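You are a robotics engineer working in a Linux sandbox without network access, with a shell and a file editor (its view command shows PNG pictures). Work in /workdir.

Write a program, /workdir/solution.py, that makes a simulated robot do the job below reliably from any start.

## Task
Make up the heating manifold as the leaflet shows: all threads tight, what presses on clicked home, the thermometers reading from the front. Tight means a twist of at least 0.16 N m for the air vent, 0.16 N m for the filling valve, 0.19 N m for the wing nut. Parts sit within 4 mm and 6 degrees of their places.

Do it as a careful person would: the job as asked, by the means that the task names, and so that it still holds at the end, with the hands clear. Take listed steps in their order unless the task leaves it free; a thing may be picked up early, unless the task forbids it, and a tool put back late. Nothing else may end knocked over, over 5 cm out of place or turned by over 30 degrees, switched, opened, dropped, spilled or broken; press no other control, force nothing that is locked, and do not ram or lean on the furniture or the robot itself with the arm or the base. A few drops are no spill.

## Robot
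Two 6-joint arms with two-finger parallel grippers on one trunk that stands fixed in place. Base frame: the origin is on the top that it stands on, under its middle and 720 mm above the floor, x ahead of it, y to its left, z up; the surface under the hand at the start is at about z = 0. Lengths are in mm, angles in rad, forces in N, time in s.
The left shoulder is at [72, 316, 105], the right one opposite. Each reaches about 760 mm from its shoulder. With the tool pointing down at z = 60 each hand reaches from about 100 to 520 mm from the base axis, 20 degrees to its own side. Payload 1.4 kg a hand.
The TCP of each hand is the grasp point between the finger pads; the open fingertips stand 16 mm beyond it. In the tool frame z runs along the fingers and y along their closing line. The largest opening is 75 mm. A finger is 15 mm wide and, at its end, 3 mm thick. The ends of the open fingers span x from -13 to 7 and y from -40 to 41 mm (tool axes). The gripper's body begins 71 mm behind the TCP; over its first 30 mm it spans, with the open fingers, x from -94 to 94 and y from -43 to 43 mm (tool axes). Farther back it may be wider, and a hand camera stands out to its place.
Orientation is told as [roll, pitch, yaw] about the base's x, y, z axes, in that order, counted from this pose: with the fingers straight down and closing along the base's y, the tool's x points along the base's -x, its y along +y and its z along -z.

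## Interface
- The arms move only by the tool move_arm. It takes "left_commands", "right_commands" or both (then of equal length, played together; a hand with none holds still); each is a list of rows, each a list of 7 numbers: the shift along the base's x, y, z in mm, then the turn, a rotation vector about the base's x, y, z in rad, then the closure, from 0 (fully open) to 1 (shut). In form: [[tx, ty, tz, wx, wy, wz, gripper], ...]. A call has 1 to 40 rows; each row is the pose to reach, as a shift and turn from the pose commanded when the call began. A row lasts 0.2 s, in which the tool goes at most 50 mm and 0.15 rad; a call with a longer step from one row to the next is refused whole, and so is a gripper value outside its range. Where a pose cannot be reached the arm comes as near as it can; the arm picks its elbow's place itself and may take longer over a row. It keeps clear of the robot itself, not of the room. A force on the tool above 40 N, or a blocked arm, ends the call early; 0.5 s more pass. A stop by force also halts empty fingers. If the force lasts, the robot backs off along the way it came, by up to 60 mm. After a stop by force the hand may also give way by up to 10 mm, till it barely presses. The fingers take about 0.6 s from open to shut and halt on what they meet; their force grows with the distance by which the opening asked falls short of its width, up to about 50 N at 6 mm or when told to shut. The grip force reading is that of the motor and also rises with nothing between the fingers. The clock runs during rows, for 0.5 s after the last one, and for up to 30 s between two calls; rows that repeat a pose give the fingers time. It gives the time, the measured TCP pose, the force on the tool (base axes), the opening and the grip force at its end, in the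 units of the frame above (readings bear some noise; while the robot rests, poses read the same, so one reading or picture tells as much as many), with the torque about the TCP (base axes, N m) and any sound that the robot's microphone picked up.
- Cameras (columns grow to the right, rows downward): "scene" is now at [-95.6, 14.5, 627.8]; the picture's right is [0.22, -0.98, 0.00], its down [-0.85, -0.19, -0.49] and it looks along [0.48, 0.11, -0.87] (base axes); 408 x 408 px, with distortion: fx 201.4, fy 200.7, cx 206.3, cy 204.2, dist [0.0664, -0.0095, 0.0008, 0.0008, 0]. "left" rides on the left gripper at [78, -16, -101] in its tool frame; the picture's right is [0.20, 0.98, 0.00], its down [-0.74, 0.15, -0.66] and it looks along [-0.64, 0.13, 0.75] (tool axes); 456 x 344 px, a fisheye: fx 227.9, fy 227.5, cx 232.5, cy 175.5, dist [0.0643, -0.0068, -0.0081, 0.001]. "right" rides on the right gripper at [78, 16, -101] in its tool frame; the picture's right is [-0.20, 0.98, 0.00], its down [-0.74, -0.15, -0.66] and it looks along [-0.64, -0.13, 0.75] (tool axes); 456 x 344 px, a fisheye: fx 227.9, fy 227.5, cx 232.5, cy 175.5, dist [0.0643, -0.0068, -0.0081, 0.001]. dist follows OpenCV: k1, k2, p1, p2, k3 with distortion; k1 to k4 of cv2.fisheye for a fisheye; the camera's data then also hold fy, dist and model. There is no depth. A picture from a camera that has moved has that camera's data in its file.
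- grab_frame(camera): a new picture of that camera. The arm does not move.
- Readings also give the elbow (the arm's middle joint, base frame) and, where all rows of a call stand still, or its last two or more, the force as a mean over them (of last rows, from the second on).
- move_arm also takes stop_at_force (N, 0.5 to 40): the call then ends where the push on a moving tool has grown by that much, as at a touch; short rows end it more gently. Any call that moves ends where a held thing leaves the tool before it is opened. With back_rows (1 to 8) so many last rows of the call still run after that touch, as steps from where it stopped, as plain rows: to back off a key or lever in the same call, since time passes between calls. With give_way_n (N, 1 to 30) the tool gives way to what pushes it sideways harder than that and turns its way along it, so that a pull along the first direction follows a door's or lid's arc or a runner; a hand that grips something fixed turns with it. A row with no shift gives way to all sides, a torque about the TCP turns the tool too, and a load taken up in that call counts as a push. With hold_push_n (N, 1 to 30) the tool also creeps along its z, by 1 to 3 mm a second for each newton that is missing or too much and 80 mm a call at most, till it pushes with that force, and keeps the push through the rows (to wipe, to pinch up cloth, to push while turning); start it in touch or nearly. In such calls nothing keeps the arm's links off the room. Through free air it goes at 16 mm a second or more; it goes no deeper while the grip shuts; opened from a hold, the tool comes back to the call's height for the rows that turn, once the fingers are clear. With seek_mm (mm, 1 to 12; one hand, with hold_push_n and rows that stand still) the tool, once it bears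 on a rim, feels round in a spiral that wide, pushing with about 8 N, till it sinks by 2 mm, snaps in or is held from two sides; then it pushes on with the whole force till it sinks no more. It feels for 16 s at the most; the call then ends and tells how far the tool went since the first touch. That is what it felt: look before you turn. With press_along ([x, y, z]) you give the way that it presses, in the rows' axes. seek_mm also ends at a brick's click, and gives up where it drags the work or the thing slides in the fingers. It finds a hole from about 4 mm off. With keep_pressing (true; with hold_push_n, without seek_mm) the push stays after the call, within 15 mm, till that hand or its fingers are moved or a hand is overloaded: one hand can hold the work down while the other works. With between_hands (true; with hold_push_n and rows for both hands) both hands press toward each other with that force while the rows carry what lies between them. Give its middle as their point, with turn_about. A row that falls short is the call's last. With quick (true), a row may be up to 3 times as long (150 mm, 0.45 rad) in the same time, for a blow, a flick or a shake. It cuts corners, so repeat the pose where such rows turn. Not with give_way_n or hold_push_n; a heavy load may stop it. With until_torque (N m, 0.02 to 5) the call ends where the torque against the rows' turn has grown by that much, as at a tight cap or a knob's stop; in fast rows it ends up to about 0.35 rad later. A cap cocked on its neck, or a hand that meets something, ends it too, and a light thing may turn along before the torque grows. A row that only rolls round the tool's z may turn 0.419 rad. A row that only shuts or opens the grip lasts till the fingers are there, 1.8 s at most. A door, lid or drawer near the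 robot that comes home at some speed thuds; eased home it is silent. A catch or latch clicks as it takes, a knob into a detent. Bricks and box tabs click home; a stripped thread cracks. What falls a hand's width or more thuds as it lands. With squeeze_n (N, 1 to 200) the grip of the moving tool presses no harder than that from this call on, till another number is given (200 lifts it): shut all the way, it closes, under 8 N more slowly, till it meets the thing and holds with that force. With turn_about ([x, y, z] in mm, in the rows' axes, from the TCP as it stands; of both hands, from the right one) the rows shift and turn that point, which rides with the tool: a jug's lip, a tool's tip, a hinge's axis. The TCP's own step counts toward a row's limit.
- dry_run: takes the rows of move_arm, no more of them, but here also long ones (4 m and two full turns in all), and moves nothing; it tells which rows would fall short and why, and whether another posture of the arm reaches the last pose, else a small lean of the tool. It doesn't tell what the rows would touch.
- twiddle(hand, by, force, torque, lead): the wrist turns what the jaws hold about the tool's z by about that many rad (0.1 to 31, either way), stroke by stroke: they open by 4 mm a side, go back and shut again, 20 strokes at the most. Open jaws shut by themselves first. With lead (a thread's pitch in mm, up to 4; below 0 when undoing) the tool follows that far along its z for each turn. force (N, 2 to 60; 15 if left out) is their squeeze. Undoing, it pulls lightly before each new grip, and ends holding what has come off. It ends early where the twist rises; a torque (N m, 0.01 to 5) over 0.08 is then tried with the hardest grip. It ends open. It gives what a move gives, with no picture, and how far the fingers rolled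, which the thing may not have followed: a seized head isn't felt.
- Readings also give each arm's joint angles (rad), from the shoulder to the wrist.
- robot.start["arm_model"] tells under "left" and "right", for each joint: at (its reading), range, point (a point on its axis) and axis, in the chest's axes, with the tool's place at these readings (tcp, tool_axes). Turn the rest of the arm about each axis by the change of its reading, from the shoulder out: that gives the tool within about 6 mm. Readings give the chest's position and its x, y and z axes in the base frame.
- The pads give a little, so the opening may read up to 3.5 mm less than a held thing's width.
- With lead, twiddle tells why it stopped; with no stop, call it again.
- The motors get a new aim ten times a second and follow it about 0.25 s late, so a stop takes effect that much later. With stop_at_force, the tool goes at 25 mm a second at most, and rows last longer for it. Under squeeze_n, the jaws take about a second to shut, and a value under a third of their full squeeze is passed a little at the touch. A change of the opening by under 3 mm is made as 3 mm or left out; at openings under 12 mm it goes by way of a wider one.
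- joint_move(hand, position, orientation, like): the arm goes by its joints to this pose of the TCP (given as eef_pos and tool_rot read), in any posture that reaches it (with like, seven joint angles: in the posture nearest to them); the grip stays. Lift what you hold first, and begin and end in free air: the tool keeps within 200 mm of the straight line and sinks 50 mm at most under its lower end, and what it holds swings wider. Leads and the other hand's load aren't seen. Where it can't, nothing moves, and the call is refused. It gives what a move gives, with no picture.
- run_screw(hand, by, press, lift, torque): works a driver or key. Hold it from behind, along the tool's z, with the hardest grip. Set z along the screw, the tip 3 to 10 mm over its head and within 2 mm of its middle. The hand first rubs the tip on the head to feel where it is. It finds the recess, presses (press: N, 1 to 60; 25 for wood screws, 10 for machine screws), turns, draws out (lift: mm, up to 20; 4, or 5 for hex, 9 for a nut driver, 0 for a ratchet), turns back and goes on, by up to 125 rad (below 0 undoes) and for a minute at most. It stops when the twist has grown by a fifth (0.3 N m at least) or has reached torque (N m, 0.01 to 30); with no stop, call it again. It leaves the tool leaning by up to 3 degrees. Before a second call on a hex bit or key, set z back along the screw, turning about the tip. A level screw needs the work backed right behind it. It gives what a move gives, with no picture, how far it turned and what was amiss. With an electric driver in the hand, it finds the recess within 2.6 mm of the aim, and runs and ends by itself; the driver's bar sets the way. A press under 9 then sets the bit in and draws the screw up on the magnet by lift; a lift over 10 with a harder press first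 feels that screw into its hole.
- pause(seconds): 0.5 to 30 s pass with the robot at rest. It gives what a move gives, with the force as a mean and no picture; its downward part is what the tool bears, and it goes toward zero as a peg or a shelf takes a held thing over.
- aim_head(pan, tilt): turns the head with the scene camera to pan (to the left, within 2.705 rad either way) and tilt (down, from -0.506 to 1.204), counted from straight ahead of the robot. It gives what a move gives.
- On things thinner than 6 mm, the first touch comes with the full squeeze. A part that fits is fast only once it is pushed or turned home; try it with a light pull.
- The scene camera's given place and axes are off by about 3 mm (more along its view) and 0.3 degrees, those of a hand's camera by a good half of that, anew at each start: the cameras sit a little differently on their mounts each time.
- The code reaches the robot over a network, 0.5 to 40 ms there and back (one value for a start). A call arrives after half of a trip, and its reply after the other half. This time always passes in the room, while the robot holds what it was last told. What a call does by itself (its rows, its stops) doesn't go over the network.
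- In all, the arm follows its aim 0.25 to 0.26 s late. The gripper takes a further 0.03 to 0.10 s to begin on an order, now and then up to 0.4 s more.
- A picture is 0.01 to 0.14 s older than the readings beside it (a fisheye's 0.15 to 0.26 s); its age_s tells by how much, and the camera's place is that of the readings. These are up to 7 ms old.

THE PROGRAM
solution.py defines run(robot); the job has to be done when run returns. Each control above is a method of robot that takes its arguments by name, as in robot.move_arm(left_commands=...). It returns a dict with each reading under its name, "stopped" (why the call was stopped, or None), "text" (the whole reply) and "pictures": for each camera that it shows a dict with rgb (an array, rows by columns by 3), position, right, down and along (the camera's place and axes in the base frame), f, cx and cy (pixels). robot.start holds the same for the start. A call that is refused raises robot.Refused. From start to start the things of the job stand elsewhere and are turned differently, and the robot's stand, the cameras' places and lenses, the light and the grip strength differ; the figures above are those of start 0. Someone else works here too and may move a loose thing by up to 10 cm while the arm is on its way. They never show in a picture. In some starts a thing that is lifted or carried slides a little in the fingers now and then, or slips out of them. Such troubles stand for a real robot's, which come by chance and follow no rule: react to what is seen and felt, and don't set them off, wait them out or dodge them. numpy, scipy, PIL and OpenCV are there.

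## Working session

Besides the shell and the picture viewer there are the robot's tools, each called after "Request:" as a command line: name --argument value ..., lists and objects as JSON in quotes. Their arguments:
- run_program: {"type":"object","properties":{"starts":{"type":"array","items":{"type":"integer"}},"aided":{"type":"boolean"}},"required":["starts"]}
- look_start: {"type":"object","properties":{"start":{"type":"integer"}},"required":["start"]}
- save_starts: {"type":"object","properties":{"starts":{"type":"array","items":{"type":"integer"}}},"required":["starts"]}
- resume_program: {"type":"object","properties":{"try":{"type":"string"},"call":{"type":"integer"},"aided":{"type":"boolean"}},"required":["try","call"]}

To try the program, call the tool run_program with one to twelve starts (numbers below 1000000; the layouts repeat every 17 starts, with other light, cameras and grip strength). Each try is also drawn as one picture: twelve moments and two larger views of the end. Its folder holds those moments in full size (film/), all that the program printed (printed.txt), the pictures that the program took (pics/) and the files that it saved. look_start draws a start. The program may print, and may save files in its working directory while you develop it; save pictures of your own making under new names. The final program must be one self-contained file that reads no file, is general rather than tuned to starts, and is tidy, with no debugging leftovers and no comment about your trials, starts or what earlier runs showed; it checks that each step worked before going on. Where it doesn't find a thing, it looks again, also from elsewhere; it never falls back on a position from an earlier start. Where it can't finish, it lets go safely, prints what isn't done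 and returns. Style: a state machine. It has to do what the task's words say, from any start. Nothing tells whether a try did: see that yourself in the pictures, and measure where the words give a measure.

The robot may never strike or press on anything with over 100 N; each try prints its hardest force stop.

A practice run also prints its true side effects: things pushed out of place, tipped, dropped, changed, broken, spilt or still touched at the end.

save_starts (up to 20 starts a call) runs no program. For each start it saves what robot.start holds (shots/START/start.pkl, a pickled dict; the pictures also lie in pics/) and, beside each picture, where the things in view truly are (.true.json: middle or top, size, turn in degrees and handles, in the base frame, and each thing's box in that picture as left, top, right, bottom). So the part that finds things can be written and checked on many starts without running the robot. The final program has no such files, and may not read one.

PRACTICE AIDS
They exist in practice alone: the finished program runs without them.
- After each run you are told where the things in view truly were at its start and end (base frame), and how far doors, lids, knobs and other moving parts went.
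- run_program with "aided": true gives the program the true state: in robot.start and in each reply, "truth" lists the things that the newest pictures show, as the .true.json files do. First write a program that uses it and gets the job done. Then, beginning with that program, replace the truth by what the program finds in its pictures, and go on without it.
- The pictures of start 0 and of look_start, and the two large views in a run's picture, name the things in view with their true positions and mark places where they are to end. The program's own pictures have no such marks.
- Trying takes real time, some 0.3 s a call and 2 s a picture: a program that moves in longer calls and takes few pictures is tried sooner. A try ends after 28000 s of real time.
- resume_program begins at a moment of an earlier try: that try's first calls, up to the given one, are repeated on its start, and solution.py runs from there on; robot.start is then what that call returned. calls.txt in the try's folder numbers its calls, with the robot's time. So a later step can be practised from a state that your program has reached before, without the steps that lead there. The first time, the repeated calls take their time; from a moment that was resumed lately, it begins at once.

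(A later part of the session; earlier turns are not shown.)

```bash
cd /workdir && cat src/a_geom.py src/b_shape.py src/c_parts.py
```

```text
"""Assembles a four-circuit heating manifold with two arms.

The job is a state machine (class Job) that walks through the steps of the leaflet. Every step is
look -> plan -> pick -> fit -> check. Parts are found and measured by fitting their solid models to the
pictures; moves are planned on an exact model of the arms and corrected with the hand cameras.
Lengths are in mm, angles in rad. A pose is a 4 x 4 matrix.
"""
import functools
import itertools
import math
from math import cos, pi, sin

import cv2
import numpy as np

# ---------------------------------------------------------------------------------------------- poses

EX, EY, EZ = np.eye(3)


def unit(v):
    v = np.asarray(v, float)
    return v / (np.linalg.norm(v, axis=-1, keepdims=True) + 1e-12)


def length(v):
    return float(np.linalg.norm(v))


def wrap(a, period=2 * pi):
    return (a + period / 2) % period - period / 2


def rotation(w):
    return cv2.Rodrigues(np.asarray(w, float).reshape(3, 1))[0]


def rotation_vector(R):
    s = np.array([R[2, 1] - R[1, 2], R[0, 2] - R[2, 0], R[1, 0] - R[0, 1]]) / 2
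    angle = math.atan2(length(s), (R[0, 0] + R[1, 1] + R[2, 2] - 1) / 2)
    if angle > 3.1:
        return cv2.Rodrigues(np.ascontiguousarray(R[:3, :3]))[0].ravel()
    return unit(s) * angle


def pose(p=(0, 0, 0), R=None):
    T = np.eye(4)
    T[:3, 3] = p
    if R is not None:
        T[:3, :3] = R
    return T


def shift(x=0.0, y=0.0, z=0.0):
    return pose((x, y, z))


def spin(axis, angle):
    return pose(R=rotation(np.asarray(axis, float) * angle))


def inverse(T):
    R = np.swapaxes(T[..., :3, :3], -1, -2)
    out = np.zeros_like(T)
    out[..., :3, :3] = R
    out[..., :3, 3] = -(R @ T[..., :3, 3:])[..., 0]
    out[..., 3, 3] = 1
    return out


def apply(T, points):
    return np.asarray(points, float) @ np.swapaxes(T[..., :3, :3], -1, -2) + (
        T[:3, 3] if T.ndim == 2 else T[..., None, :3, 3])


def nudged(T, step):
    """T shifted by step[:3] and turned about its own origin by step[3:], both in the outer axes."""
    return pose(T[:3, 3] + step[:3], rotation(step[3:]) @ T[:3, :3])


def difference(A, B):
    """The step that nudges B into A."""
    return np.r_[A[:3, 3] - B[:3, 3], rotation_vector(A[:3, :3] @ B[:3, :3].T)]


def heading(v):
    return math.atan2(v[1], v[0])


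def angle_between(a, b):
    return math.atan2(length(np.cross(a, b)), float(np.dot(a, b)))


def ramp(x, low, high):
    return np.clip((x - low) / (high - low), 0, 1)




def spread_out(points, count, apart=0.0):
    """At most count of the points, each as far as can be from those before it, and at least apart."""
    chosen, gap = [0], np.full(len(points), np.inf)
    while len(chosen) < count:
        gap = np.minimum(gap, np.linalg.norm(points - points[chosen[-1]], axis=1))
        if gap.max() <= apart:
            break
        chosen.append(int(np.argmax(gap)))
    return points[chosen]
# --------------------------------------------------------------------------------------- solid models

WOOD, RED, BLUE, BRASS, WHITE, DARK, STEEL, GREY, HAND, HOLE, ANY = range(11)
SIDES = 24


class Solid:
    """A convex piece of one colour, spanned by two rings of corners."""

    def __init__(self, low, high, colour, edges=True):
        self.low, self.high = np.array(low, float), np.array(high, float)
        self.colour, self.edges = colour, edges and colour != ANY

    def moved(self, T):
        return Solid(apply(T, self.low), apply(T, self.high), self.colour, self.edges)

    def planes(self):
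        low, high = self.low, self.high
        low2, high2 = np.roll(low, -1, 0), np.roll(high, -1, 0)
        normal = unit(np.vstack([np.cross(high2 - low, high - low2),
                                 np.cross(low, low2).sum(0), np.cross(high, high2).sum(0)]))
        on = np.vstack([(low + low2 + high + high2) / 4, low.mean(0), high.mean(0)])
        normal *= np.sign((normal * (on - on.mean(0))).sum(1))[:, None]
        return normal, (normal * on).sum(1)


def box(x0, x1, y0, y1, z0, z1, colour, edges=True):
    ring = [(x0, y0), (x1, y0), (x1, y1), (x0, y1)]
    return Solid([(x, y, z0) for x, y in ring], [(x, y, z1) for x, y in ring], colour, edges=edges)


def barrel(r, z0, z1, colour, top=None, x=0.0, y=0.0, sides=SIDES, edges=True):
    a = 2 * pi * np.arange(sides) / sides
    grow = 1.005 if sides > 8 else 1.0
    rings = [np.c_[x + k * grow * np.cos(a), y + k * grow * np.sin(a), np.full(sides, z)]
             for k, z in ((r, z0), (r if top is None else top, z1))]
    return Solid(*rings, colour, edges)


def prism(corners, axis, start, end, colour):
    """The polygon with these corners, drawn out along one of the three axes."""
    return Solid(*[np.insert(np.array(corners, float), axis, at, 1) for at in (start, end)], colour)


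def chamfered(a, b, c):
    return np.array([(a, b - c), (a - c, b), (c - a, b), (-a, b - c), (-a, c - b), (c - a, -b), (a - c, -b), (a, c - b)])


def moved(solids, T):
    return [s.moved(T) for s in solids]


class Shape:
    """A set of solids, prepared for ray casting, distance queries and edge fitting."""

    def __init__(self, solids, spacing=2.0):
        self.solids, self.spacing = solids, spacing
        self.colour = np.array([s.colour for s in solids], int)
        self.normal = np.zeros((len(solids), SIDES + 2, 3))
        self.offset = np.full((len(solids), SIDES + 2), 1e6)
        self.centre, self.radius = np.zeros((len(solids), 3)), np.zeros(len(solids))
        for i, s in enumerate(solids):
            normal, offset = s.planes()
            self.normal[i, :len(normal)], self.offset[i, :len(normal)] = normal, offset
            corners = np.vstack([s.low, s.high])
            self.centre[i] = corners.mean(0)
            self.radius[i] = np.linalg.norm(corners - self.centre[i], axis=1).max()
        self.corners = np.vstack([np.vstack([s.low, s.high]) for s in solids])
        self.low, self.high = self.corners.min(0), self.corners.max(0)
        self._edges = None

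    def edges(self):
        """Points along all edges: place, direction, the two faces' normals and the solid's number."""
        if self._edges is None:
            out = []
            for i, s in enumerate(self.solids):
                if not s.edges:
                    continue
                n, face = len(s.low), self.normal[i]
                k = np.arange(n)
                a = np.vstack([s.low, s.high, s.low])
                b = np.vstack([np.roll(s.low, -1, 0), np.roll(s.high, -1, 0), s.high])
                second = np.r_[np.full(n, n), np.full(n, n + 1), (k - 1) % n]
                count = np.maximum(1, np.round(np.linalg.norm(b - a, axis=1) / self.spacing)).astype(int)
                e = np.repeat(np.arange(3 * n), count)
                t = (np.arange(len(e)) - np.repeat(np.cumsum(count) - count, count) + 0.5) / count[e]
                out.append((a[e] + t[:, None] * (b - a)[e], unit(b - a)[e], face[e % n], face[second[e]],
                            np.full(len(e), i)))
            self._edges = [np.concatenate(column) for column in zip(*out)]
        return self._edges

    def skin(self, count, numbers=None):
        """Points spread evenly over the surface (of these solids), with their normals, colours and the area of each."""
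        faces = []
        for number in range(len(self.solids)) if numbers is None else numbers:
            s, normal = self.solids[number], self.normal[number]
            k, low, high = np.arange(len(s.low)), s.low, s.high
            low2, high2 = np.roll(low, -1, 0), np.roll(high, -1, 0)
            triangles = ((low, low2, high), (high, high2, low2),
                         (low, low2, 0 * low + low.mean(0)), (high, high2, 0 * high + high.mean(0)))
            faces.append((np.concatenate([np.stack(t, 1) for t in triangles]),
                          normal[np.r_[k, k, 0 * k + len(k), 0 * k + len(k) + 1]], np.full(4 * len(k), s.colour)))
        corner, normal, colour = (np.concatenate(column) for column in zip(*faces))
        area = np.linalg.norm(np.cross(corner[:, 1] - corner[:, 0], corner[:, 2] - corner[:, 0]), axis=1) / 2
        face = np.searchsorted(np.cumsum(area), (np.arange(count) + 0.5) / count * area.sum())
        point = np.einsum('nk,nkj->nj', np.random.default_rng(0).dirichlet(np.ones(3), count), corner[face])
        outer = self.distance(point + 0.03 * normal[face]) > 0.015
        return point[outer], normal[face[outer]], colour[face[outer]], area.sum() / count

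    def cast(self, origin, rays):
        """Distance to, and number of, the first solid that each unit ray meets (inf and -1 for none)."""
        to = self.centre - origin
        ray, solid = np.nonzero((to * to).sum(1) - np.maximum(rays @ to.T, 0) ** 2 < self.radius ** 2)
        depth, hit = np.full(len(rays), np.inf), np.full(len(rays), -1)
        if len(ray):
            rate = np.einsum('pfk,pk->pf', self.normal[solid], rays[ray]) + 1e-12
            t = (self.offset - self.normal @ origin)[solid] / rate
            enter, leave = np.where(rate < 0, t, -np.inf).max(1), np.where(rate > 0, t, np.inf).min(1)
            order = np.nonzero((enter < leave) & (enter > 0))[0]
            order = order[np.argsort(-enter[order])]
            depth[ray[order]], hit[ray[order]] = enter[order], solid[order]
        return depth, hit

    def distance(self, points, reach=30.0):
        """Signed distance of each point from the shape, near enough, and at most reach."""
        out = np.full(len(points), reach)
        near = np.nonzero(np.all((points > self.low - reach) & (points < self.high + reach), 1))[0]
        if len(near):
            p = points[near]
            square = (p * p).sum(1)[:, None] - 2 * p @ self.centre.T + (self.centre ** 2).sum(1)
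            point, solid = np.nonzero(square < (self.radius + reach) ** 2)
            d = (np.einsum('pfk,pk->pf', self.normal[solid], p[point]) - self.offset[solid]).max(1)
            np.minimum.at(out, near[point], d)
        return out




# ------------------------------------------------------------------------------ the parts and the hand
# A part's frame has its origin in the middle of its underside and z up, as it sits in the finished manifold.
# The manifold's frame lies on the table between the two bars, with x away from the robot.

PLATE_TOP, RAIL_TOP, STUD_TOP = 6.0, 23.0, 83.0
BAR_X, STUD_Y, END_Y, UNIT_X = 55.0, 120.0, 160.0, 114.3
CIRCUITS = (75.0, 25.0, -25.0, -75.0)
BAR_BOTTOM, BAR_TOP, BLOCK_TOP = 3.0, 39.0, 42.0
CLAMP_UNDER, CLAMP_TOP = 13.0, 17.0


def plate_solids():
    top = PLATE_TOP
    solids = [box(-90, 145, -150, 150, 0, top, GREY), box(30, 80, -100, 100, top, top + 0.1, RED),
              box(-80, -30, -100, 100, top, top + 0.1, BLUE)]
    for y in (-STUD_Y, STUD_Y):
        solids += [box(-84, 84, y - 10, y + 10, top, RAIL_TOP, DARK), barrel(4, RAIL_TOP, STUD_TOP, STEEL, y=y)]
        solids += [box(x - 3.5, x + 3.5, y - 10, y + 10, RAIL_TOP, 39.8, DARK) for x in (-78.4, -31.7, 31.7, 78.4)]
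    for s in (-1, 1):
        solids += [box(UNIT_X + 22.8 * s, UNIT_X + 25.5 * s, -58.5, 58.5, top, 12.3, DARK),
                   box(UNIT_X - 22.8, UNIT_X + 22.8, 55.8 * s, 58.5 * s, top, 12.3, DARK)]
    return solids


def bar_solids(colour, spigot):
    solids = [prism(chamfered(18, 18, 5) + (0, 21), 1, -133, 133, STEEL)]
    for s in (-1, 1):
        solids += [prism(chamfered(21, 21, 4.8) + (0, 21), 1, 133 * s, 181.7 * s, colour),
                   barrel(5.1, BLOCK_TOP, 51.7, BRASS, y=END_Y * s)]
    for y in CIRCUITS:
        solids += [barrel(spigot, BAR_TOP, 47.3, BRASS, y=y)]
        solids += moved([barrel(12.3, 18, 26, BRASS, sides=6), barrel(10.2, 26, 37.4, BRASS)],
                        shift(0, y, 21) @ spin(EY, -pi / 2))
    return solids + moved([barrel(14, 181.7, 200, BRASS, sides=6)], shift(z=21) @ spin(EX, -pi / 2))


def unit_solids():
    wall, top = (np.insert(chamfered(22 - e, 55 - e, 2), 2, z, 1) for e, z in ((0, 31.6), (1.1, 32.7)))
    return [prism(wall[:, :2], 2, 0, 31.6, WHITE), Solid(wall, top, WHITE), box(-8, 8, -40, 40, 32.7, 33, DARK)]


def clamp_solids():
    return [box(-78, 78, -10, 10, CLAMP_TOP - 0.4, CLAMP_TOP, DARK), barrel(5, CLAMP_TOP, CLAMP_TOP + 0.05, HOLE),
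            box(-77.9, 77.9, -9.9, 9.9, CLAMP_UNDER, CLAMP_TOP - 0.4, ANY)] + [
            box(x - 1, x + 1, -9.9, 9.9, 0, CLAMP_UNDER, ANY) for x in (-76.9, 76.9)]


def nut_solids():
    wing = np.array([(7, 1.3), (15.9, 4.7), (21.9, 14), (21.4, 20), (19.5, 22), (14.2, 21.6), (7, 10.2)])
    return [barrel(8.5, 0, 10.6, STEEL)] + [prism(wing * (s, 1), 0, -0.5, 0.5, STEEL) for s in (-1, 1)]


def turned(colour, *profile):
    """A round body whose outline runs through these pairs of radius and height."""
    return [barrel(r0, z0, z1, colour, top=r1) for (r0, z0), (r1, z1) in zip(profile, profile[1:])]


def thermometer_solids(colour):
    return ([barrel(10, 0, 10.8, ANY)] + turned(colour, (20, 10.8), (20, 24.4), (18.5, 25.9))
            + [barrel(17.3, 25.9, 26.1, WHITE)])


METER = turned(RED, (13.9, 0), (13.9, 16.4), (12, 18.3)) + [barrel(7.8, 18.3, 54, ANY), barrel(8.4, 54, 56.2, RED)]
ACTUATOR = ([barrel(17.8, 0, 9.7, GREY)] + turned(WHITE, (17.2, 9.7), (20, 12.4), (20, 42.8), (16.7, 46.1))
            + [barrel(10.5, 46.1, 49, BLUE)])
VALVE = [barrel(13.7, 0, 21.4, BRASS, sides=6), barrel(14.9, 23.6, 42.2, BLUE)]
VENT = ([barrel(13, 0, 12.4, BRASS, sides=6)] + turned(BRASS, (13.3, 12.4), (16.5, 15.6), (16.5, 47.1), (14.8, 48.8))
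        + [barrel(4.7, 48.8, 57, DARK)])
LEAFLET = Shape(moved([box(0, 303, -211, 211, -3, 0, WHITE)], spin(EY, -pi / 3)), 6)


def grasp(point, azimuth, tilt, depth, roll=0.0):
    """The tool pose that has this point of a part between the pads, depth behind the fingertips."""
    return (shift(*point) @ spin(EZ, azimuth) @ pose(R=TOOL_DOWN) @ spin(EY, tilt) @ spin(EX, roll)
            @ shift(depth / 4 - 2, 0, depth - FINGERTIP))


class Kind:
    """One sort of part: its shape, how it can lie, where it can be held, and how it is joined.

    keys are points with a telling colour, patches its red and blue pieces. holds are (point, azimuth of the closing line, width, depth); the azimuth
    is None where the part is round. turns is the number of ways round that it may sit, entry how deep it goes onto
    its place, and lean the tilt of its axis when it lies on its side.
    """

    def __init__(self, name, count, solids, keys, holds, joint, turns, entry, lean=None, weight=0.6):
        self.name, self.count, self.keys, self.joint, self.entry = name, count, keys, joint, entry
        self.shape, self.weight = Shape(solids, 1.5 if lean else 2.5), weight
        self.size = self.shape.high - self.shape.low
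        self.middle = np.array([0, 0, self.size[2] / 2])
        self.skin = self.shape.skin(260)
        self.patches = [self.shape.skin(80, list(run)) for colour, run in
                        itertools.groupby(range(len(solids)), lambda k: solids[k].colour) if colour in (RED, BLUE)]
        self.round = holds[0][1] is None
        self.turns = np.array([spin(EZ, 2 * pi * k / turns) for k in range(turns)])
        self.alike = self.round and turns > 1
        self.rests = [np.eye(4)]
        if lean:
            lying = spin(EY, lean) @ shift(z=-self.middle[2])
            self.rests.append(shift(z=-apply(lying, self.shape.corners)[:, 2].min()) @ lying)
        self.hull = spread_out(np.vstack([self.shape.corners[::3], self.skin[0]]), 150, 7)
        self._list_grasps(holds)

    def _list_grasps(self, holds):
        """Tool poses in the part's frame. Those that differ only by a turn of a round part share a family.

        A loose grasp takes a lying part from any side, or a long one askew; it is only good for fetching a far part.
        first is the first grasp of each family, steeper the family that is one step nearer to the part's axis.
        """
        rows, steps, around = [], 18 if len(self.rests) > 1 else 8, np.arange(24) * pi / 12
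        for (point, azimuth, width, depth), k in itertools.product(holds, range(-steps, steps + 1)):
            family = len(rows)
            for a in around if azimuth is None else (azimuth, azimuth + pi):
                G = grasp(point, a, k * pi / 24, depth)
                if self.round or self.shape.distance(apply(G, hand_balls('right', width + 5)[:, :3])).min() > 0:
                    rows.append((G, width, family if self.alike else len(rows), False))
        point, azimuth, _, depth = holds[0]
        if len(self.rests) > 1:
            point, depth, azimuths, rolls = apply(self.rests[1], self.middle), 6, around, (0, -0.15, 0.15)
        else:
            azimuths, rolls = () if self.round else (azimuth, azimuth + pi), (-0.45, -0.3, -0.15, 0.15, 0.3, 0.45)
        for a, tilt, roll in itertools.product(azimuths, 0.855 * np.sin(np.linspace(-1.4, 1.4, 15)), rolls):
            G = inverse(self.rests[-1]) @ grasp(point, a, tilt, depth, roll)
            p = apply(inverse(G), self.skin[0])
            width = 2 * math.ceil(np.abs(p[(np.abs(p[:, 0]) < 30) & (p[:, 2] < FINGERTIP + 2), 1]).max())
            lift = max(0.0, 1 - apply(self.rests[-1] @ G, hand_balls('right', width + 16)[:8, :3])[:, 2].min())
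            if width < OPEN - 14 and lift < 4:
                rows.append((inverse(self.rests[-1]) @ shift(z=lift) @ self.rests[-1] @ G, width, len(rows), True))
        self.grasps, self.widths, family, self.loose = (np.array(column) for column in zip(*rows))
        _, self.first, self.family = np.unique(family, return_index=True, return_inverse=True)
        self.steeper = np.arange(len(self.first))
        if self.alike:
            self.steeper[:2 * steps + 1] -= np.sign(np.arange(-steps, steps + 1))

    def levelled(self, T):
        """The same pose, but for a turn about the part's own axis that can't be seen."""
        if abs(T[2, 2]) > 0.7 or not (self.round or T[2, 0] > 0):
            return T
        return T @ spin(EZ, math.atan2(-T[2, 1], -T[2, 0]) if self.round else pi)


SIDE = {'right': 1, 'left': -1}
OPEN = 75.0
FINGERTIP = 15.0
FINGER = ((14.2, -3.2, 7.1, -0.3, 2.7), (7.5, -11.8, 6.7, 0.0, 4.0), (-11.1, -28.6, 6.7, 0.9, 6.3),
          (-44.2, -56.1, 7.2, 2.4, 17.8), (-68.0, -85.0, 10.0, 3.0, 23.0))
TOOL_DOWN = np.diag([-1.0, 1.0, -1.0])
CAMERA = np.array([86.0, 17.0, -110.0])


def finger_rings(opening, s):
    """Cross-sections of a finger; FINGER lists height, back, front, inner face and thickness of each."""
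    return np.array([[(back, s * (opening / 2 + inner + t * thick), z), (front, s * (opening / 2 + inner + u * thick), z)][k]
                     for z, back, front, inner, thick in FINGER
                     for k, t, u in ((0, 0, 0), (1, 0, 0), (1, 0, 1), (0, 0.8, 0))]).reshape(-1, 4, 3)


@functools.lru_cache(None)
def hand_shape(opening):
    solids = [box(-94, 16, -46, 46, -95, -68, HAND, edges=False), barrel(30, -170, -95, HAND, x=-44, edges=False)]
    for s in (-1, 1):
        rings = finger_rings(opening, s)
        solids += [Solid(rings[k], rings[k + 1], HAND, edges=k < 3) for k in range(len(rings) - 1)]
    return Shape(solids)


@functools.lru_cache(None)
def hand_balls(hand, opening):
    """Balls (x, y, z, radius in the tool's frame) that stand for the hand in tests of clearance."""
    balls = []
    for s in (-1, 1):
        rings = finger_rings(opening, s)
        for level in (0, 1, 1.4, 1.8, 2.2, 2.6, 3, 3.5, 4):
            k = min(int(level), 3)
            a, b, c, d = rings[k] + (level - k) * (rings[k + 1] - rings[k])
            across = np.linspace(0, 1, 2 if level < 1 else 3 if level < 2 else 4)[:, None]
            balls += [(*p, 0) for p in np.vstack([a + across * (b - a), d + across * (c - d)])]
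    balls += [(x, y, -81, 12) for x in (-82, -42, -2) for y in (-32, 0, 32)]
    balls += [(-44, 0, z, 32) for z in (-115, -150)]
    lens = CAMERA * (1, SIDE[hand], 1)
    balls += [(*lens, 19)] + [(*(lens + t * ((-14, 0, -125) - lens)), 9) for t in (0.35, 0.65)]
    return np.array(balls)


def bar_kind(name, colour, spigot):
    return Kind(name, 1, bar_solids(colour, spigot), [((0, y, 21), colour) for y in (-157, 157)],
                [((0, 0, 21), pi / 2, 36, 8)], 'lay', 1, 19, weight=6.8)


def thermometer_kind(name, colour):
    return Kind(name, 1, thermometer_solids(colour), [((0, 0, 26), WHITE)], [((0, 0, 19), None, 40, 8)], 'press', 1, 10)


KINDS = {kind.name: kind for kind in (
    bar_kind('red bar', RED, 7.5), bar_kind('blue bar', BLUE, 11.7),
    Kind('control unit', 1, unit_solids(), [((0, 0, 33), DARK)], [((0, 0, 22), pi / 2, 44, 10)], 'press', 2, 7, weight=2.2),
    Kind('clamp', 2, clamp_solids(), [((0, 0, 17), DARK)], [((0, 0, 15), 0, 20, 8)], 'lay', 2, 24),
    Kind('actuator', 4, ACTUATOR, [((0, 0, 27), WHITE)], [((0, 0, 28), None, 40, 9)], 'press', 24, 9, 1.58),
    thermometer_kind('red thermometer', RED), thermometer_kind('blue thermometer', BLUE),
    Kind('air vent', 1, VENT, [((0, 0, 30), BRASS)], [((0, 0, 31), None, 33, 9)], 'screw', 24, 10, 1.58),
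    Kind('filling valve', 1, VALVE, [((0, 0, 33), BLUE)], [((0, 0, 32), None, 30, 8)], 'screw', 24, 10, pi / 2),
    Kind('flow meter', 4, METER, [((0, 0, 9), RED)], [((0, 0, 12.5), None, 28, 7)], 'press', 24, 9, 1.71),
    Kind('wing nut', 2, nut_solids(), [((0, 0, 5), STEEL)], [((0, 0, 16), 0, 44, 5), ((0, 0, 7), pi / 2, 17, 5)],
         'screw', 24, 20, pi / 2))}
```

```bash
cd /workdir && cat src/d_vision.py src/e_kin.py
```

```text
# --------------------------------------------------------------------------------------------- vision


class Picture:
    """One camera picture with its lens model and, per pixel, how well it suits each colour."""

    def __init__(self, data):
        self.rgb = np.ascontiguousarray(data['rgb'], np.float32)
        self.fisheye = data.get('model') == 'fisheye'
        self.focal = np.array([data['f'], data.get('fy', data['f'])])
        self.middle = np.array([data['cx'], data['cy']])
        self.dist = np.r_[np.asarray(data.get('dist', []), float), np.zeros(5)]
        u, _, vt = np.linalg.svd(np.array([data['right'], data['down'], data['along']], float).T)
        self.pose = pose(data['position'], u @ vt)
        self.size = np.array(self.rgb.shape[1::-1])
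        self.hand, self.arm, self.q, self.opening = [], None, None, None
        self.suits = self._colours()

    def update(self):
        """For a hand's camera: takes its true pose, and that of the hand before it, from what is known of the arm."""
        self.pose = self.arm.tool(self.q) @ self.arm.mount
        self.hand = [(hand_shape(round(self.opening)), inverse(self.arm.mount))]

    def _colours(self):
        r, g, b = np.log(cv2.GaussianBlur(self.rgb, (0, 0), 0.6) + 8).transpose(2, 0, 1)
        u, v, light = r - g, b - g, (r + g + b) / 3
        wood = (u > 0.07) & (u < 0.32) & (v < -0.06) & (v > -0.36) & (light > 4.4) & (r < 5.55)
        usual = np.median(np.c_[u[wood], v[wood], light[wood]], 0) if wood.sum() > 1500 else (0.17, -0.17, 5.0)
        clipped, yellow = ramp(r, 5.53, 5.56), ramp(v / usual[1], 0.2, 0.5)
        u, v, level = u - usual[0] + 0.17, v - usual[1] - 0.17, usual[2]
        red = ramp(u + 0.35 * np.minimum(v, 0), 0.25, 0.45)
        blue = ramp(v - u, 0.35, 0.6)
        brass = ramp(-v, 0.33, 0.52) * (1 - red)
        plain = np.clip(1 - red - blue - brass, 0, 1)
        warm, dim = np.maximum(ramp(u - v, 0.14, 0.27), clipped * yellow), ramp(level - light, 0.35, 0.7)
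        neutral = plain * (1 - warm)
        suits = np.zeros(self.rgb.shape[:2] + (ANY + 1,), np.float32)
        for colour, value in ((WOOD, plain * warm), (RED, red), (BLUE, blue), (BRASS, brass), (STEEL, neutral),
                              (GREY, neutral), (WHITE, neutral * (1 - 0.6 * dim)), (HAND, plain * dim), (HOLE, 0.7),
                              (DARK, neutral * ramp(level - light, 0.1, 0.45))):
            suits[..., colour] = value
        return suits

    def pixels(self, p):
        """Pixels of points given in the camera's axes."""
        d, x, y, z = self.dist, p[..., 0], p[..., 1], p[..., 2]
        if self.fisheye:
            r = np.hypot(x, y) + 1e-9
            a = np.minimum(np.arctan2(r, z), 1.5)
            s = a * a
            k = a * (1 + s * (d[0] + s * (d[1] + s * (d[2] + s * d[3])))) / r
            x, y = x * k, y * k
        else:
            z = np.maximum(z, 0.45 * np.hypot(x, y))
            x, y = x / z, y / z
            s = x * x + y * y
            k = 1 + s * (d[0] + s * (d[1] + s * d[4]))
            x, y = (x * k + 2 * d[2] * x * y + d[3] * (s + 2 * x * x), y * k + d[2] * (s + 2 * y * y) + 2 * d[3] * x * y)
        return np.stack([x, y], -1) * self.focal + self.middle

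    def rays(self, uv):
        """Unit rays, in the camera's axes, through the given pixels."""
        goal = (np.asarray(uv, float) - self.middle) / self.focal
        guess = goal.copy()
        for _ in range(6):
            if self.fisheye:
                a = np.linalg.norm(guess, axis=-1, keepdims=True) + 1e-9
                ray = np.concatenate([guess * np.sin(a) / a, np.cos(a)], -1)
            else:
                ray = unit(np.concatenate([guess, np.ones_like(guess[..., :1])], -1))
            guess += 0.87 * (goal - (self.pixels(ray) - self.middle) / self.focal)
        return ray

    def inside(self, uv, rim=3):
        ok = np.all((uv > rim) & (uv < self.size - 1 - rim), -1)
        return ok & (np.linalg.norm(uv - self.size / 2, axis=-1) < 246 - rim) if self.fisheye else ok

    def suit(self, uv, colour):
        x, y = (np.clip(np.rint(uv[..., k]).astype(int), 0, self.size[k] - 1) for k in (0, 1))
        return self.suits[y, x, colour]

    def colour_at(self, uv):
        grid = np.ascontiguousarray(uv, np.float32)
        return cv2.remap(self.rgb, grid[..., 0], grid[..., 1], cv2.INTER_LINEAR, borderMode=cv2.BORDER_REPLICATE)


def first_hit(bodies, rays):
    """Depth and colour of what each ray from the camera meets first; bodies are (shape, pose in the camera)."""
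    depth, colour = np.full(len(rays), np.inf), np.full(len(rays), -1)
    for shape, T in bodies:
        d, solid = shape.cast(inverse(T)[:3, 3], rays @ T[:3, :3])
        nearer = d < depth
        depth[nearer], colour[nearer] = d[nearer], shape.colour[solid[nearer]]
    return depth, colour


def outline(picture, shape, T, others, ground):
    """The edge points of a shape at T (camera axes) that should show, with the colours inside and outside."""
    point, along, face_a, face_b, solid = shape.edges()
    sight = point - inverse(T)[:3, 3]
    a, b = (face_a * sight).sum(1), (face_b * sight).sum(1)
    index = np.nonzero(a * b < 0)[0]
    p = apply(T, point[index])
    uv = picture.pixels(p)
    tangent = picture.pixels(p + 0.2 * along[index] @ T[:3, :3].T) - uv
    normal = unit(tangent[:, ::-1] * (1, -1))
    outward = unit(np.cross(p, along[index] @ T[:3, :3].T))
    outward *= np.sign((outward * ((face_a + face_b)[index] @ T[:3, :3].T)).sum(1))[:, None]
    normal *= np.sign((normal * (picture.pixels(p + 0.2 * outward) - uv)).sum(1))[:, None]
    reach = np.linalg.norm(p, axis=1)
    density = np.linalg.norm(tangent, axis=1) / 0.2 * shape.spacing
    keep = picture.inside(uv) & (density > 0.25)
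    index, p, normal, outward, reach, density = (v[keep] for v in (index, p, normal, outward, reach, density))
    bodies, step = [(shape, T)] + others, outward * (reach / picture.focal[0])[:, None]
    depth, colour = first_hit(bodies, unit(np.concatenate([p - 0.3 * step, p + 0.6 * step, p - 2.2 * step, p + 2.2 * step])))
    depth, colour = depth.reshape(4, -1), colour.reshape(4, -1)
    own = shape.colour[solid[index]]
    colour[colour < 0] = ground
    keep = ((colour[0] == own) & (depth[0] > reach - 6) & (depth[1] > reach - 4) & (colour[1] != own)
            & (colour[2] == own) & (colour[3] == colour[1]) & (colour[1] != HAND))
    return index[keep], normal[keep], own[keep], colour[1][keep], np.minimum(density[keep] / 3, 1)


def find_edges(picture, uv, normal, inner, outer, span):
    """Along each normal, the offset (pixels) and quality of the colour step that suits the two colours best."""
    offsets = np.arange(-span - 2, span + 2.1, 0.5)
    line = uv[:, None] + offsets[None, :, None] * normal[:, None]
    side = (normal[:, ::-1] * (1, -1))[:, None]
    rgb = (picture.colour_at(line - side) + picture.colour_at(line) + picture.colour_at(line + side)) / 3
    slope = np.linalg.norm(rgb[:, 4:] - rgb[:, :-4], axis=2) + np.linalg.norm(rgb[:, 3:-1] - rgb[:, 1:-3], axis=2)
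    left, mid, right = slope[:, 1:-3], slope[:, 2:-2], slope[:, 3:-1]
    a, b = picture.suit(line, inner[:, None]), picture.suit(line, outer[:, None])
    evidence = np.clip(np.maximum(a[:, :-8] - a[:, 8:], b[:, 8:] - b[:, :-8]), 0, 1)
    evidence = (0.15 + evidence) * (0.3 + 0.7 * a[:, :-8]) / 1.15
    quality = (mid >= left) * (mid > right) * evidence * mid / (mid + 40)
    centres = offsets[4:-4]
    best = np.argmax(quality * np.exp(-0.5 * (centres / (0.7 * span)) ** 2), 1)
    rows = np.arange(len(uv))
    left, mid, right = left[rows, best], mid[rows, best], right[rows, best]
    fine = 0.25 * (right - left) / np.maximum(2 * mid - left - right, 1e-6)
    return centres[best] + np.clip(fine, -0.25, 0.25) + 0.15, quality[rows, best]


class Fit:
    """A fitted pose, its covariance, and the share of the model's edges that were found on it."""

    def __init__(self, T, cov, support, count):
        self.pose, self.cov, self.support, self.count = T, cov, support, count


def fit_edges(picture, shape, T, prior, others=(), ground=WOOD, spans=(10, 6, 4, 2.5, 2), anchor=None, riders=()):
    """Fits the pose T (camera axes) of a shape to the picture's edges.

    prior is the information matrix of the step from anchor to the result. others stand still in the camera's
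    axes and riders move with the shape; both only hide edges or lie behind them.
    """
    anchor = T if anchor is None else anchor
    fit = Fit(T, np.linalg.inv(prior), 0.0, 0)
    for span in spans:
        around = list(others) + [(s, T @ P) for s, P in riders]
        index, normal, inner, outer, density = outline(picture, shape, T, around, ground)
        if len(index) < 6:
            return Fit(T, fit.cov, 0.0, 0)
        point = shape.edges()[0][index]
        uv = picture.pixels(apply(T, point))
        offset, quality = find_edges(picture, uv, normal, inner, outer, span)
        found = uv + normal * offset[:, None]
        for scale in (0.6 * span, 0.4 * span, 0.25 * span, 0.25 * span):
            p = apply(T, point)
            uv = picture.pixels(p)
            miss = ((found - uv) * normal).sum(1)
            rate = np.stack([((picture.pixels(p + 0.1 * e) - uv) * normal).sum(1) / 0.1 for e in np.eye(3)], 1)
            J = np.c_[rate, np.cross(p - T[:3, 3], rate)]
            weight = density * quality / (1 + (miss / scale) ** 2) ** 2 / max(0.5, 0.3 * span) ** 2
            cov = np.linalg.inv(J.T @ (J * weight[:, None]) + prior)
            T = nudged(T, cov @ (J.T @ (weight * miss) - prior @ difference(T, anchor)))
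        good = (np.abs(miss) < 1.0) & (quality > 0.08)
        fit = Fit(T, cov, float(density @ good / density.sum()), float(density @ good))
        fit.edges = index, normal, found, quality * density, inner, outer
    return fit


def fit_widely(picture, shape, starts, prior, others, spans, anchor=None):
    """The best of the fits from several poses; the first is kept unless another is clearly better."""
    best = None
    for T in starts:
        fit = fit_edges(picture, shape, T, prior, others, spans=spans, anchor=anchor)
        if best is None or fit.support * fit.count > 1.15 * best.support * best.count:
            best = fit
        if best.support > 0.85 and best.count > 30:
            break
    return best


def information(spread, R=np.eye(3), lever=(0, 0, 0)):
    """Information matrix of a pose whose six spreads are given in the axes R, for the point lever from its origin."""
    B = np.kron(np.eye(2), R.T)
    B[:3, 3:] = R.T @ np.cross(lever, np.eye(3))
    return B.T @ np.diag(1 / np.asarray(spread, float) ** 2) @ B


# ----------------------------------------------------------------------------------------- kinematics

LOWEST = np.array([-2.583, -1.535, 0.30, -1.535, 0.035, -2.059])
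HIGHEST = np.array([3.019, 2.059, 3.054, 1.535, 3.106, 2.059])
UPPER_ARM, FOREARM, CRANK = 264.0, math.hypot(245, 60), math.atan2(60, 245)
WRIST, TOOL, TOOL_OFFSET, CHEST = 74.0, 166.2, 44.0, 105.1


def arm_base(hand):
    return np.array([60.0, -300.0 * SIDE[hand], CHEST])


def forward(hand, q, links=False):
    """Tool poses for joint angles (..., 6); with links, also shoulder, elbow and the two wrist centres."""
    side, q = SIDE[hand], np.moveaxis(np.asarray(q, float), -1, 0)[..., None]
    radial = np.cos(q[0]) * EX + np.sin(side * q[0]) * EY
    across = np.cos(q[0]) * EY - np.sin(side * q[0]) * EX

    def leaning(angle):
        return np.sin(angle) * radial + np.cos(angle) * EZ

    pitch, swing, roll = q[1] + q[2] + q[3], side * (pi / 2 - q[4]), side * q[5]
    shoulder = arm_base(hand) + 20 * radial
    elbow = shoulder + UPPER_ARM * leaning(q[1])
    knuckle = elbow + FOREARM * leaning(q[1] + q[2] - CRANK)
    wrist = knuckle + WRIST * leaning(pitch)
    z, x = np.cos(swing) * leaning(pitch) + np.sin(swing) * across, leaning(pitch + pi / 2)
    x = np.cos(roll) * x + np.sin(roll) * np.cross(z, x)
    T = np.zeros(z.shape[:-1] + (4, 4))
    T[..., :3, :] = np.stack([x, np.cross(z, x), z, wrist + TOOL * z + TOOL_OFFSET * x], -1)
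    T[..., 3, 3] = 1
    return (T, np.stack([shoulder, elbow, knuckle, wrist], -2)) if links else T


def backward(hand, T):
    """Joint angles for tool poses (..., 4, 4); a pose out of reach gives an elbow angle beyond its range."""
    side, x, z = SIDE[hand], T[..., :3, 0], T[..., :3, 2]
    w = T[..., :3, 3] - TOOL * z - TOOL_OFFSET * x - arm_base(hand)
    turn = np.arctan2(w[..., 1], w[..., 0])
    c, s = np.cos(turn), np.sin(turn)
    swing = np.arcsin(np.clip(c * z[..., 1] - s * z[..., 0], -1, 1))
    pitch = np.arctan2(c * z[..., 0] + s * z[..., 1], z[..., 2]) % (2 * pi)
    u, v = np.hypot(w[..., 0], w[..., 1]) - 20 - WRIST * np.sin(pitch), w[..., 2] - WRIST * np.cos(pitch)
    bend = np.arccos(np.clip((u * u + v * v - UPPER_ARM ** 2 - FOREARM ** 2) / (2 * UPPER_ARM * FOREARM), -1, 1))
    lift = np.arctan2(u, v) - np.arctan2(FOREARM * np.sin(bend), UPPER_ARM + FOREARM * np.cos(bend))
    x0 = np.stack([np.cos(pitch) * c, np.cos(pitch) * s, -np.sin(pitch)], -1)
    roll = np.arctan2((x * np.cross(z, x0)).sum(-1), (x * x0).sum(-1))
    return np.stack([side * turn, lift, bend + CRANK, pitch - lift - bend - CRANK, pi / 2 - side * swing, side * roll], -1)


def leeway(q):
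    """How far the nearest joint is from the end of its range."""
    return np.minimum(q - LOWEST, HIGHEST - q).min(-1)


def jacobian(hand, q):
    """Shift of the TCP and turn of the tool for a unit step of each joint."""
    T = forward(hand, q + np.vstack([np.zeros(6), np.eye(6) * 1e-5]))
    return np.array([difference(step, T[0]) for step in T[1:]]).T / 1e-5
```

```bash
cd /workdir && cat src/f_arm.py
```

```text
# ---------------------------------------------------------------------------------------------- an arm

STIFFNESS = np.array([80e3, 80e3, 80e3, 10e3, 10e3, 10e3])
FLEX = np.array([1.0, 1.2, 2.5, 5.0, 5.0, 5.0]) * 1e-6
FRICTION = np.array([0.005, 0.008, 0.019, 0.0215, 0.0185, 0.0145])
SCATTER = np.array([0.0013, 0.008, 0.008, 0.003, 0.0022, 0.0025])
PLAY = np.array([0.0025, 0.0015, 0.001, 0.001, 0.001, 0.0015])
USUAL_ERROR = np.r_[np.zeros(6), 0, 0, -4, 0, -0.018, 0, 0.005, 0.008, 0.008]
ERROR_SPREAD = np.r_[0.012, 0.015, 0.02, 0.05, 0.035, 0.05, 10, 10, 4, 0.01, 0.008, 0.012, 0.004, 0.008, 0.006]


class Trouble(Exception):
    """A step didn't go as planned; the state machine decides how to go on."""


def reported_pose(reply, hand):
    roll, pitch, yaw = reply[hand + '_tool_rot']
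    return pose(reply[hand + '_eef_pos'], rotation(yaw * EZ) @ rotation(pitch * EY) @ rotation(roll * EX) @ TOOL_DOWN)


def roll_pitch_yaw(T):
    R = T[:3, :3] @ TOOL_DOWN
    return [math.atan2(R[2, 1], R[2, 2]), -math.asin(R[2, 0]), math.atan2(R[1, 0], R[0, 0])]


class Arm:
    """One arm: its readings, the error of those readings, and moves that allow for the joints' friction.

    Joint angles are as the motors read them; tool poses are true ones. error holds the joints' offsets, the shift
    and turn of the trunk, and the sag of three joints.
    """

    def __init__(self, robot, hand):
        self.robot, self.hand = robot, hand
        self.error, self.sense = USUAL_ERROR.copy(), np.zeros(6)
        self.mount = self.told_mount = inverse(reported_pose(robot.start, hand)) @ Picture(robot.start['pictures'][hand]).pose
        self.q = self.aim = backward(hand, reported_pose(robot.start, hand))
        self.opening, self.adrift = OPEN, True
        self.load, self.held = None, None
        self.note(robot.start)

    def note(self, reply, aims=()):
        """Takes in the readings after a call that led through these aims."""
        q = backward(self.hand, reported_pose(reply, self.hand))
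        middle, band = self.aim_for(q, 0) - q, self.friction(q)
        for aim in aims:
            step = np.clip(self.q, aim - middle - band, aim - middle + band) - self.q
            self.sense, self.q = np.clip(self.sense + step / PLAY, -1, 1), self.q + step
        if not len(aims):
            self.sense = np.clip(self.sense + (q - self.q) / PLAY, -1, 1)
        self.q, self.reply = q, reply
        self.width, self.force = reply[self.hand + '_width'], np.array(reply[self.hand + '_force'])

    @staticmethod
    def deviation(q, error):
        fore, pitch = np.sin(q[..., 1] + q[..., 2] - CRANK), np.sin(q[..., 1:4].sum(-1))
        sag = np.zeros_like(q)
        sag[..., 1:4] = error[12:] * np.stack([np.sin(q[..., 1]) + 0.6 * fore, fore + 0.33 * pitch, pitch], -1)
        return error[:6] + sag

    def slackened(self):
        """The joint angles less the play that the last movement has left and the flex under the load."""
        return self.q - PLAY * self.sense - FLEX * self.bearing(self.q)

    def tool(self, q=None, error=None, links=False):
        q, error = self.slackened() if q is None else q, self.error if error is None else error
        T, centres = forward(self.hand, q + self.deviation(q, error), True)
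        trunk = self.trunk(error)
        return (trunk @ T, apply(trunk, centres)) if links else trunk @ T

    @staticmethod
    def trunk(error):
        return nudged(shift(z=CHEST), error[6:12]) @ shift(z=-CHEST)

    def joints(self, T):
        q = backward(self.hand, inverse(self.trunk(self.error)) @ T)
        return q - self.deviation(q, self.error)

    def near_joints(self, T):
        """Joint angles that put the TCP at T, with the tool leaning outward where the wrist can't bend far enough."""
        T = np.array(T)
        for _ in range(5):
            q = self.joints(T)
            excess = np.clip(np.maximum(q[..., 3] - HIGHEST[3] + 0.07, 0.2 * (LOWEST[2] + 0.07 - q[..., 2])), 0, 0.3)
            turn = SIDE[self.hand] * q[..., 0]
            axis = np.cross(np.stack([np.sin(turn), -np.cos(turn), 0 * turn], -1)[..., None, :], -np.eye(3))
            lean = 0.6 * excess[..., None, None]
            T[..., :3, :3] = (np.eye(3) + np.sin(lean) * axis + (1 - np.cos(lean)) * axis @ axis) @ T[..., :3, :3]
        return self.joints(T)

    def rows(self, aims, opening, step=44.0):
        """Rows for move_arm that lead from the present aim through these aims, and the aim of each row."""
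        dense = [self.aim]
        for goal in aims:
            for count in itertools.count(1):
                piece = np.linspace(dense[-1], goal, count + 1)
                T = forward(self.hand, piece)
                if (np.linalg.norm(np.diff(T[:, :3, 3], axis=0), axis=1).max() < step
                        and np.linalg.norm(np.diff(T[:, :3, :3], axis=0), axis=(1, 2)).max() < step / 230):
                    break
            dense += list(piece[1:])
        T = forward(self.hand, np.array(dense))
        steps = np.array([difference(A, T[0]) for A in T])
        for before, step in zip(steps, steps[1:]):
            if length(step[3:] - before[3:]) > pi:
                step[3:] -= 2 * pi * unit(step[3:])
        return [[*map(float, step), 1 - opening / OPEN] for step in steps[1:]], dense[1:]

    def send(self, aims, opening=None, rest=0, step=44.0, **options):
        """Leads the motors' aim through the given joint angles, then lets rest rows pass."""
        self.opening = self.opening if opening is None else float(np.clip(opening, 0, OPEN))
        aims = [np.clip(q, LOWEST + 0.004, HIGHEST - 0.004) for q in aims]
        aims += aims[-1:] * rest
        sounds = ''
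        while aims:
            rows, aims = self.rows(aims, self.opening, step)
            count = next((k for k, row in enumerate(rows) if k == 40 or length(row[3:6]) > 2.9), len(rows))
            self.note(self.robot.move_arm(**{self.hand + '_commands': rows[:count]}, **options), aims[:count])
            sounds += self.reply['text']
            if self.reply['stopped'] or 'short' in self.reply['text']:
                self.aim, self.adrift = self.q, True
                raise Trouble(f"the {self.hand} arm was stopped ({self.reply['stopped'] or 'it fell short'})")
            self.aim, aims = aims[count - 1], aims[count:]
        return sounds

    def would_pass(self, path):
        """Whether the robot's own guard lets the arm follow this path."""
        rows = self.rows(path, self.opening, 70.0)[0]
        rows = rows[::-1][::math.ceil(len(rows) / 40)][::-1]
        try:
            return 'short' not in self.robot.dry_run(**{self.hand + '_commands': rows})['text']
        except self.robot.Refused:
            return False

    def anchor(self):
        """In free air: makes the motors' aim a known one again."""
        if self.adrift:
            aim = np.clip(self.aim_for(self.q, 0), LOWEST + 0.02, HIGHEST - 0.02)
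            T = forward(self.hand, aim)
            self.note(self.robot.joint_move(hand=self.hand, position=T[:3, 3].tolist(), orientation=roll_pitch_yaw(T)))
            self.aim, self.adrift = aim, False

    def torques(self, q, force, point, torque=(0, 0, 0)):
        """The joints' torques (N mm) with which the tool exerts a force at this point of its own, and a torque."""
        lever = forward(self.hand, q)[:3, :3] @ point
        return jacobian(self.hand, q).T @ np.r_[force, np.cross(lever, force) + torque]

    def lead(self, q, force, point, torque=(0, 0, 0)):
        """How far the aim must run ahead of q for the tool to exert them without moving."""
        return self.torques(q, force, point, torque) * (1 / STIFFNESS + FLEX)

    def bearing(self, q):
        """The joints' torques that carry the load."""
        if self.load is None:
            return np.zeros(6)
        return self.torques(q, self.load.kind.weight * EZ, apply(self.held, self.load.kind.middle))

    def friction(self, q):
        """How far each joint lags behind its aim; at the shoulder this grows with the weight that it bears."""
        weight = abs(sin(q[1]) + 0.6 * sin(q[1] + q[2] - CRANK) + 0.2 * sin(q[1:4].sum()))
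        return FRICTION + np.eye(6)[1] * 0.016 * weight

    def aim_for(self, q, way):
        """The aim that brings the joints to q when they move this way (-1, 0 or 1 each)."""
        band = self.friction(q)
        return q + self.bearing(q) / STIFFNESS + way * band - 0.2 * (band - FRICTION)

    def follow(self, path, opening=None, rest=3, step=44.0, exact=False):
        """Moves along a path of postures, each joint's aim running ahead by its lag; exact takes that up before each leg."""
        aims, last, way = [], self.q, np.zeros(6)
        for q in path:
            q = q + FLEX * self.bearing(q)
            before, way = way, np.where(np.abs(q - last) > 0.004, np.sign(q - last), 0)
            aims += [self.aim_for(last, 0.8 * way)] * int(exact and (way != before).any()) + [self.aim_for(q, way)]
            last = q
        return self.send(aims, opening, rest, step)

    def jog(self, steps, extra=0.0):
        """A small move of some joints, while the others stay at rest in the middle of their friction."""
        start, way = self.q, np.sign(steps)
        count = int(np.abs(steps).max() / 0.012) + 2
        return self.send([self.aim_for(start + t * steps, way * min(1.0, 0.75 + t)) + t * way * extra
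                          for t in np.linspace(0, 1, count)], rest=3)

    def raised(self, q, heights):
        """The postures with the TCP at these heights straight above that of q; only shoulder and wrist move."""
        start, postures = forward(self.hand, q)[:3, 3], np.tile(q, (len(heights), 1))
        outward = unit((start - arm_base(self.hand)) * (1, 1, 0))
        for _ in range(4):
            T, centres = forward(self.hand, postures, True)
            miss = start + np.outer(heights, EZ) - T[:, :3, 3]
            shoulder, knuckle = (T[:, :3, 3] - centres[:, k] for k in (0, 2))
            postures[:, 1] -= miss[:, 2] / np.maximum(shoulder @ outward, 90)
            miss = start - forward(self.hand, postures)[:, :3, 3]
            postures[:, 3] -= miss @ outward / np.maximum(-knuckle[:, 2], 150)
            postures[:, 3] = np.minimum(postures[:, 3], max(q[3], HIGHEST[3] - 0.04))
        return postures

    def correction(self, goal, point, slack):
        """Joint steps that bring the tool to goal, and the miss that remains if only the shoulder moves.

        point is the tool's point that matters most, slack what may be missed there (3 shifts, 3 turns). The shoulder
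        is always free, as it makes the last way down; other joints move only where that is worth their scatter.
        """
        lowered, offset = self.slackened(), shift(*point)
        for _ in range(3):
            lowered[1] += (goal @ offset - self.tool(lowered) @ offset)[2, 3] / self.sink(lowered, point)
        T = self.tool(lowered)
        J = jacobian(self.hand, lowered)
        J[:3] += np.cross(J[3:].T, T[:3, :3] @ point).T
        miss = difference(goal @ offset, T @ offset)
        A, b, best = J / slack[:, None], miss / slack, (np.inf, None)
        for mask in itertools.product((0, 1), (1,), (0, 1), (0, 1), (0, 1), (0, 1)):
            steps = np.linalg.solve((A.T @ A) * np.outer(mask, mask) + np.eye(6) * 50, (A.T @ b) * mask)
            noise = (np.delete(A, 2, 0) * SCATTER * mask)[:, [0, 2, 3, 4, 5]]
            cost = length(b - A @ steps) ** 2 + (noise ** 2).sum() + 0.15 * sum(mask)
            best = min(best, (cost, steps), key=lambda pair: pair[0])
        return best[1] + lowered - self.slackened(), miss

    def sink(self, q, point):
        """How far a point of the tool moves up for a unit step of the shoulder."""
        T, centres = forward(self.hand, q, True)
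        return -max(float((apply(T, point) - centres[0]) @ unit(centres[0] - arm_base(self.hand))), 60.0)

    def approach(self, goal, point, slack, above, opening=None):
        """From over goal, comes straight down till the tool is this far above it."""
        q, height = self.slackened() + self.correction(goal, point, slack)[0], (self.tool() - goal)[2, 3]
        self.follow(self.raised(q, np.linspace(height, above, int(abs(height - above) / 15) + 2)), opening, step=14.0, exact=True)

    def rise(self, height, opening=None):
        heights = np.linspace(0, height, int(height / 12) + 2)[1:]
        self.follow(self.raised(self.slackened(), heights), opening, step=16.0, exact=True)

    def steer(self, goal, point, slack, tries=6):
        """Trims the posture until lowering the shoulder alone leads to goal. Gives the miss that remains."""
        extra = np.zeros(6)
        for _ in range(tries):
            steps, miss = self.correction(goal, point, slack)
            steps[1], start = 0, self.q
            if not steps.any() or length(miss / slack) < 1:
                return miss
            self.jog(steps + PLAY * (np.sign(steps) - self.sense) * (steps != 0), extra)
            log('     jog', steps * 1000, (self.q - start) * 1000)
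            stuck = (steps != 0) & ((self.q - start) * np.sign(steps) < 0.4 * np.abs(steps))
            extra = np.where(stuck, extra + 0.18 * FRICTION, extra / 2)
        return self.correction(goal, point, slack)[1]

    def lower(self, height, point, within=1.5):
        """Lowers a point of the tool to this height with the shoulder alone; gives how far above it stays."""
        for attempt in range(3):
            above = apply(self.tool(), point)[2] - height
            if above < within or attempt == 2:
                return above
            self.jog(np.eye(6)[1] * above / -self.sink(self.q, point), 0.005 * attempt)
            log('     lower', above, '->', apply(self.tool(), point)[2] - height)

    def grip(self, opening, **options):
        return self.send([self.aim_for(self.q, 0)], opening, rest=3, **options)

    def look(self):
        """A picture from the hand's camera, with the camera's true pose and the hand's own shape."""
        picture = Picture(self.robot.grab_frame(camera=self.hand)['pictures'][self.hand])
        self.q = backward(self.hand, picture.pose @ inverse(self.told_mount))
        picture.arm, picture.q, picture.opening = self, self.slackened(), self.width
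        picture.update()
        return picture

    def find_mount(self, pictures):
        """Measures where the camera really sits on the hand, from how it sees the fingers."""
        steps = []
        for picture in pictures:
            shape, T = picture.hand[0]
            fit = fit_edges(picture, shape, T, information([2.5] * 3 + [0.003] * 3), ground=ANY, spans=(12, 8, 5, 3, 2))
            if fit.support > 0.7:
                steps.append(difference(inverse(fit.pose), self.mount))
        if steps:
            self.mount = nudged(self.mount, np.median(steps, 0))


class Calibration:
    """Fits the errors of both arms' readings to what their cameras have seen.

    sightings are (picture, Fit) of the plate. landmarks are parts at rest, each with the height of its middle and a
    list of (picture, ray); the rays must meet at that height. The arms share all errors but the joints' offsets.
    """

    def __init__(self, arms):
        self.arms, self.sightings, self.landmarks = arms, [], []
        self.usual, self.spread = (np.r_[v[:6], v] for v in (USUAL_ERROR, ERROR_SPREAD))
        self.errors = self.usual.copy()

    def share(self, arm, errors):
        first = 6 * self.arms.index(arm)
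        return np.r_[errors[first:first + 6], errors[12:]]

    def solve(self, plate):
        steps = self.spread * 1e-3
        for _ in range(3):
            @functools.lru_cache(None)
            def cameras(view):
                return np.array([view.arm.tool(view.q, self.share(view.arm, self.errors + step))
                                 for step in (0, *np.diag(steps))]) @ view.arm.mount

            terms = []
            for view, fit in self.sightings:
                seen = inverse(cameras(view)) @ plate
                J = np.array([difference(T, seen[0]) for T in seen[1:]]).T / steps
                spread = 4 * fit.cov + J[:, :12] @ J[:, :12].T * 0.0015 ** 2 + np.diag([0.2] * 3 + [6e-6] * 3)
                terms.append((J, difference(fit.pose, seen[0]), np.linalg.inv(spread)))
            for height, views in self.landmarks:
                T = np.array([cameras(view) for view, _ in views])
                rays = np.einsum('neij,nj->nei', T[..., :3, :3], np.array([ray for _, ray in views]))
                p = (T[..., :3, 3] + rays * (height - T[..., 2:3, 3]) / rays[..., 2:])[..., :2]
                for spot in p - p.mean(0):
                    terms.append(((spot[1:] - spot[0]).T / steps, -spot[0], np.eye(2) / 1.3 ** 2))
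            matrix = np.diag(1 / self.spread ** 2)
            vector = matrix @ (self.usual - self.errors)
            for J, miss, weight in terms:
                weight = weight / max(1.0, math.sqrt(miss @ weight @ miss / len(miss)) / 2)
                matrix, vector = matrix + J.T @ weight @ J, vector + J.T @ weight @ miss
            self.errors = self.errors + np.linalg.solve(matrix, vector)
        for arm in self.arms:
            arm.error = self.share(arm, self.errors)
```

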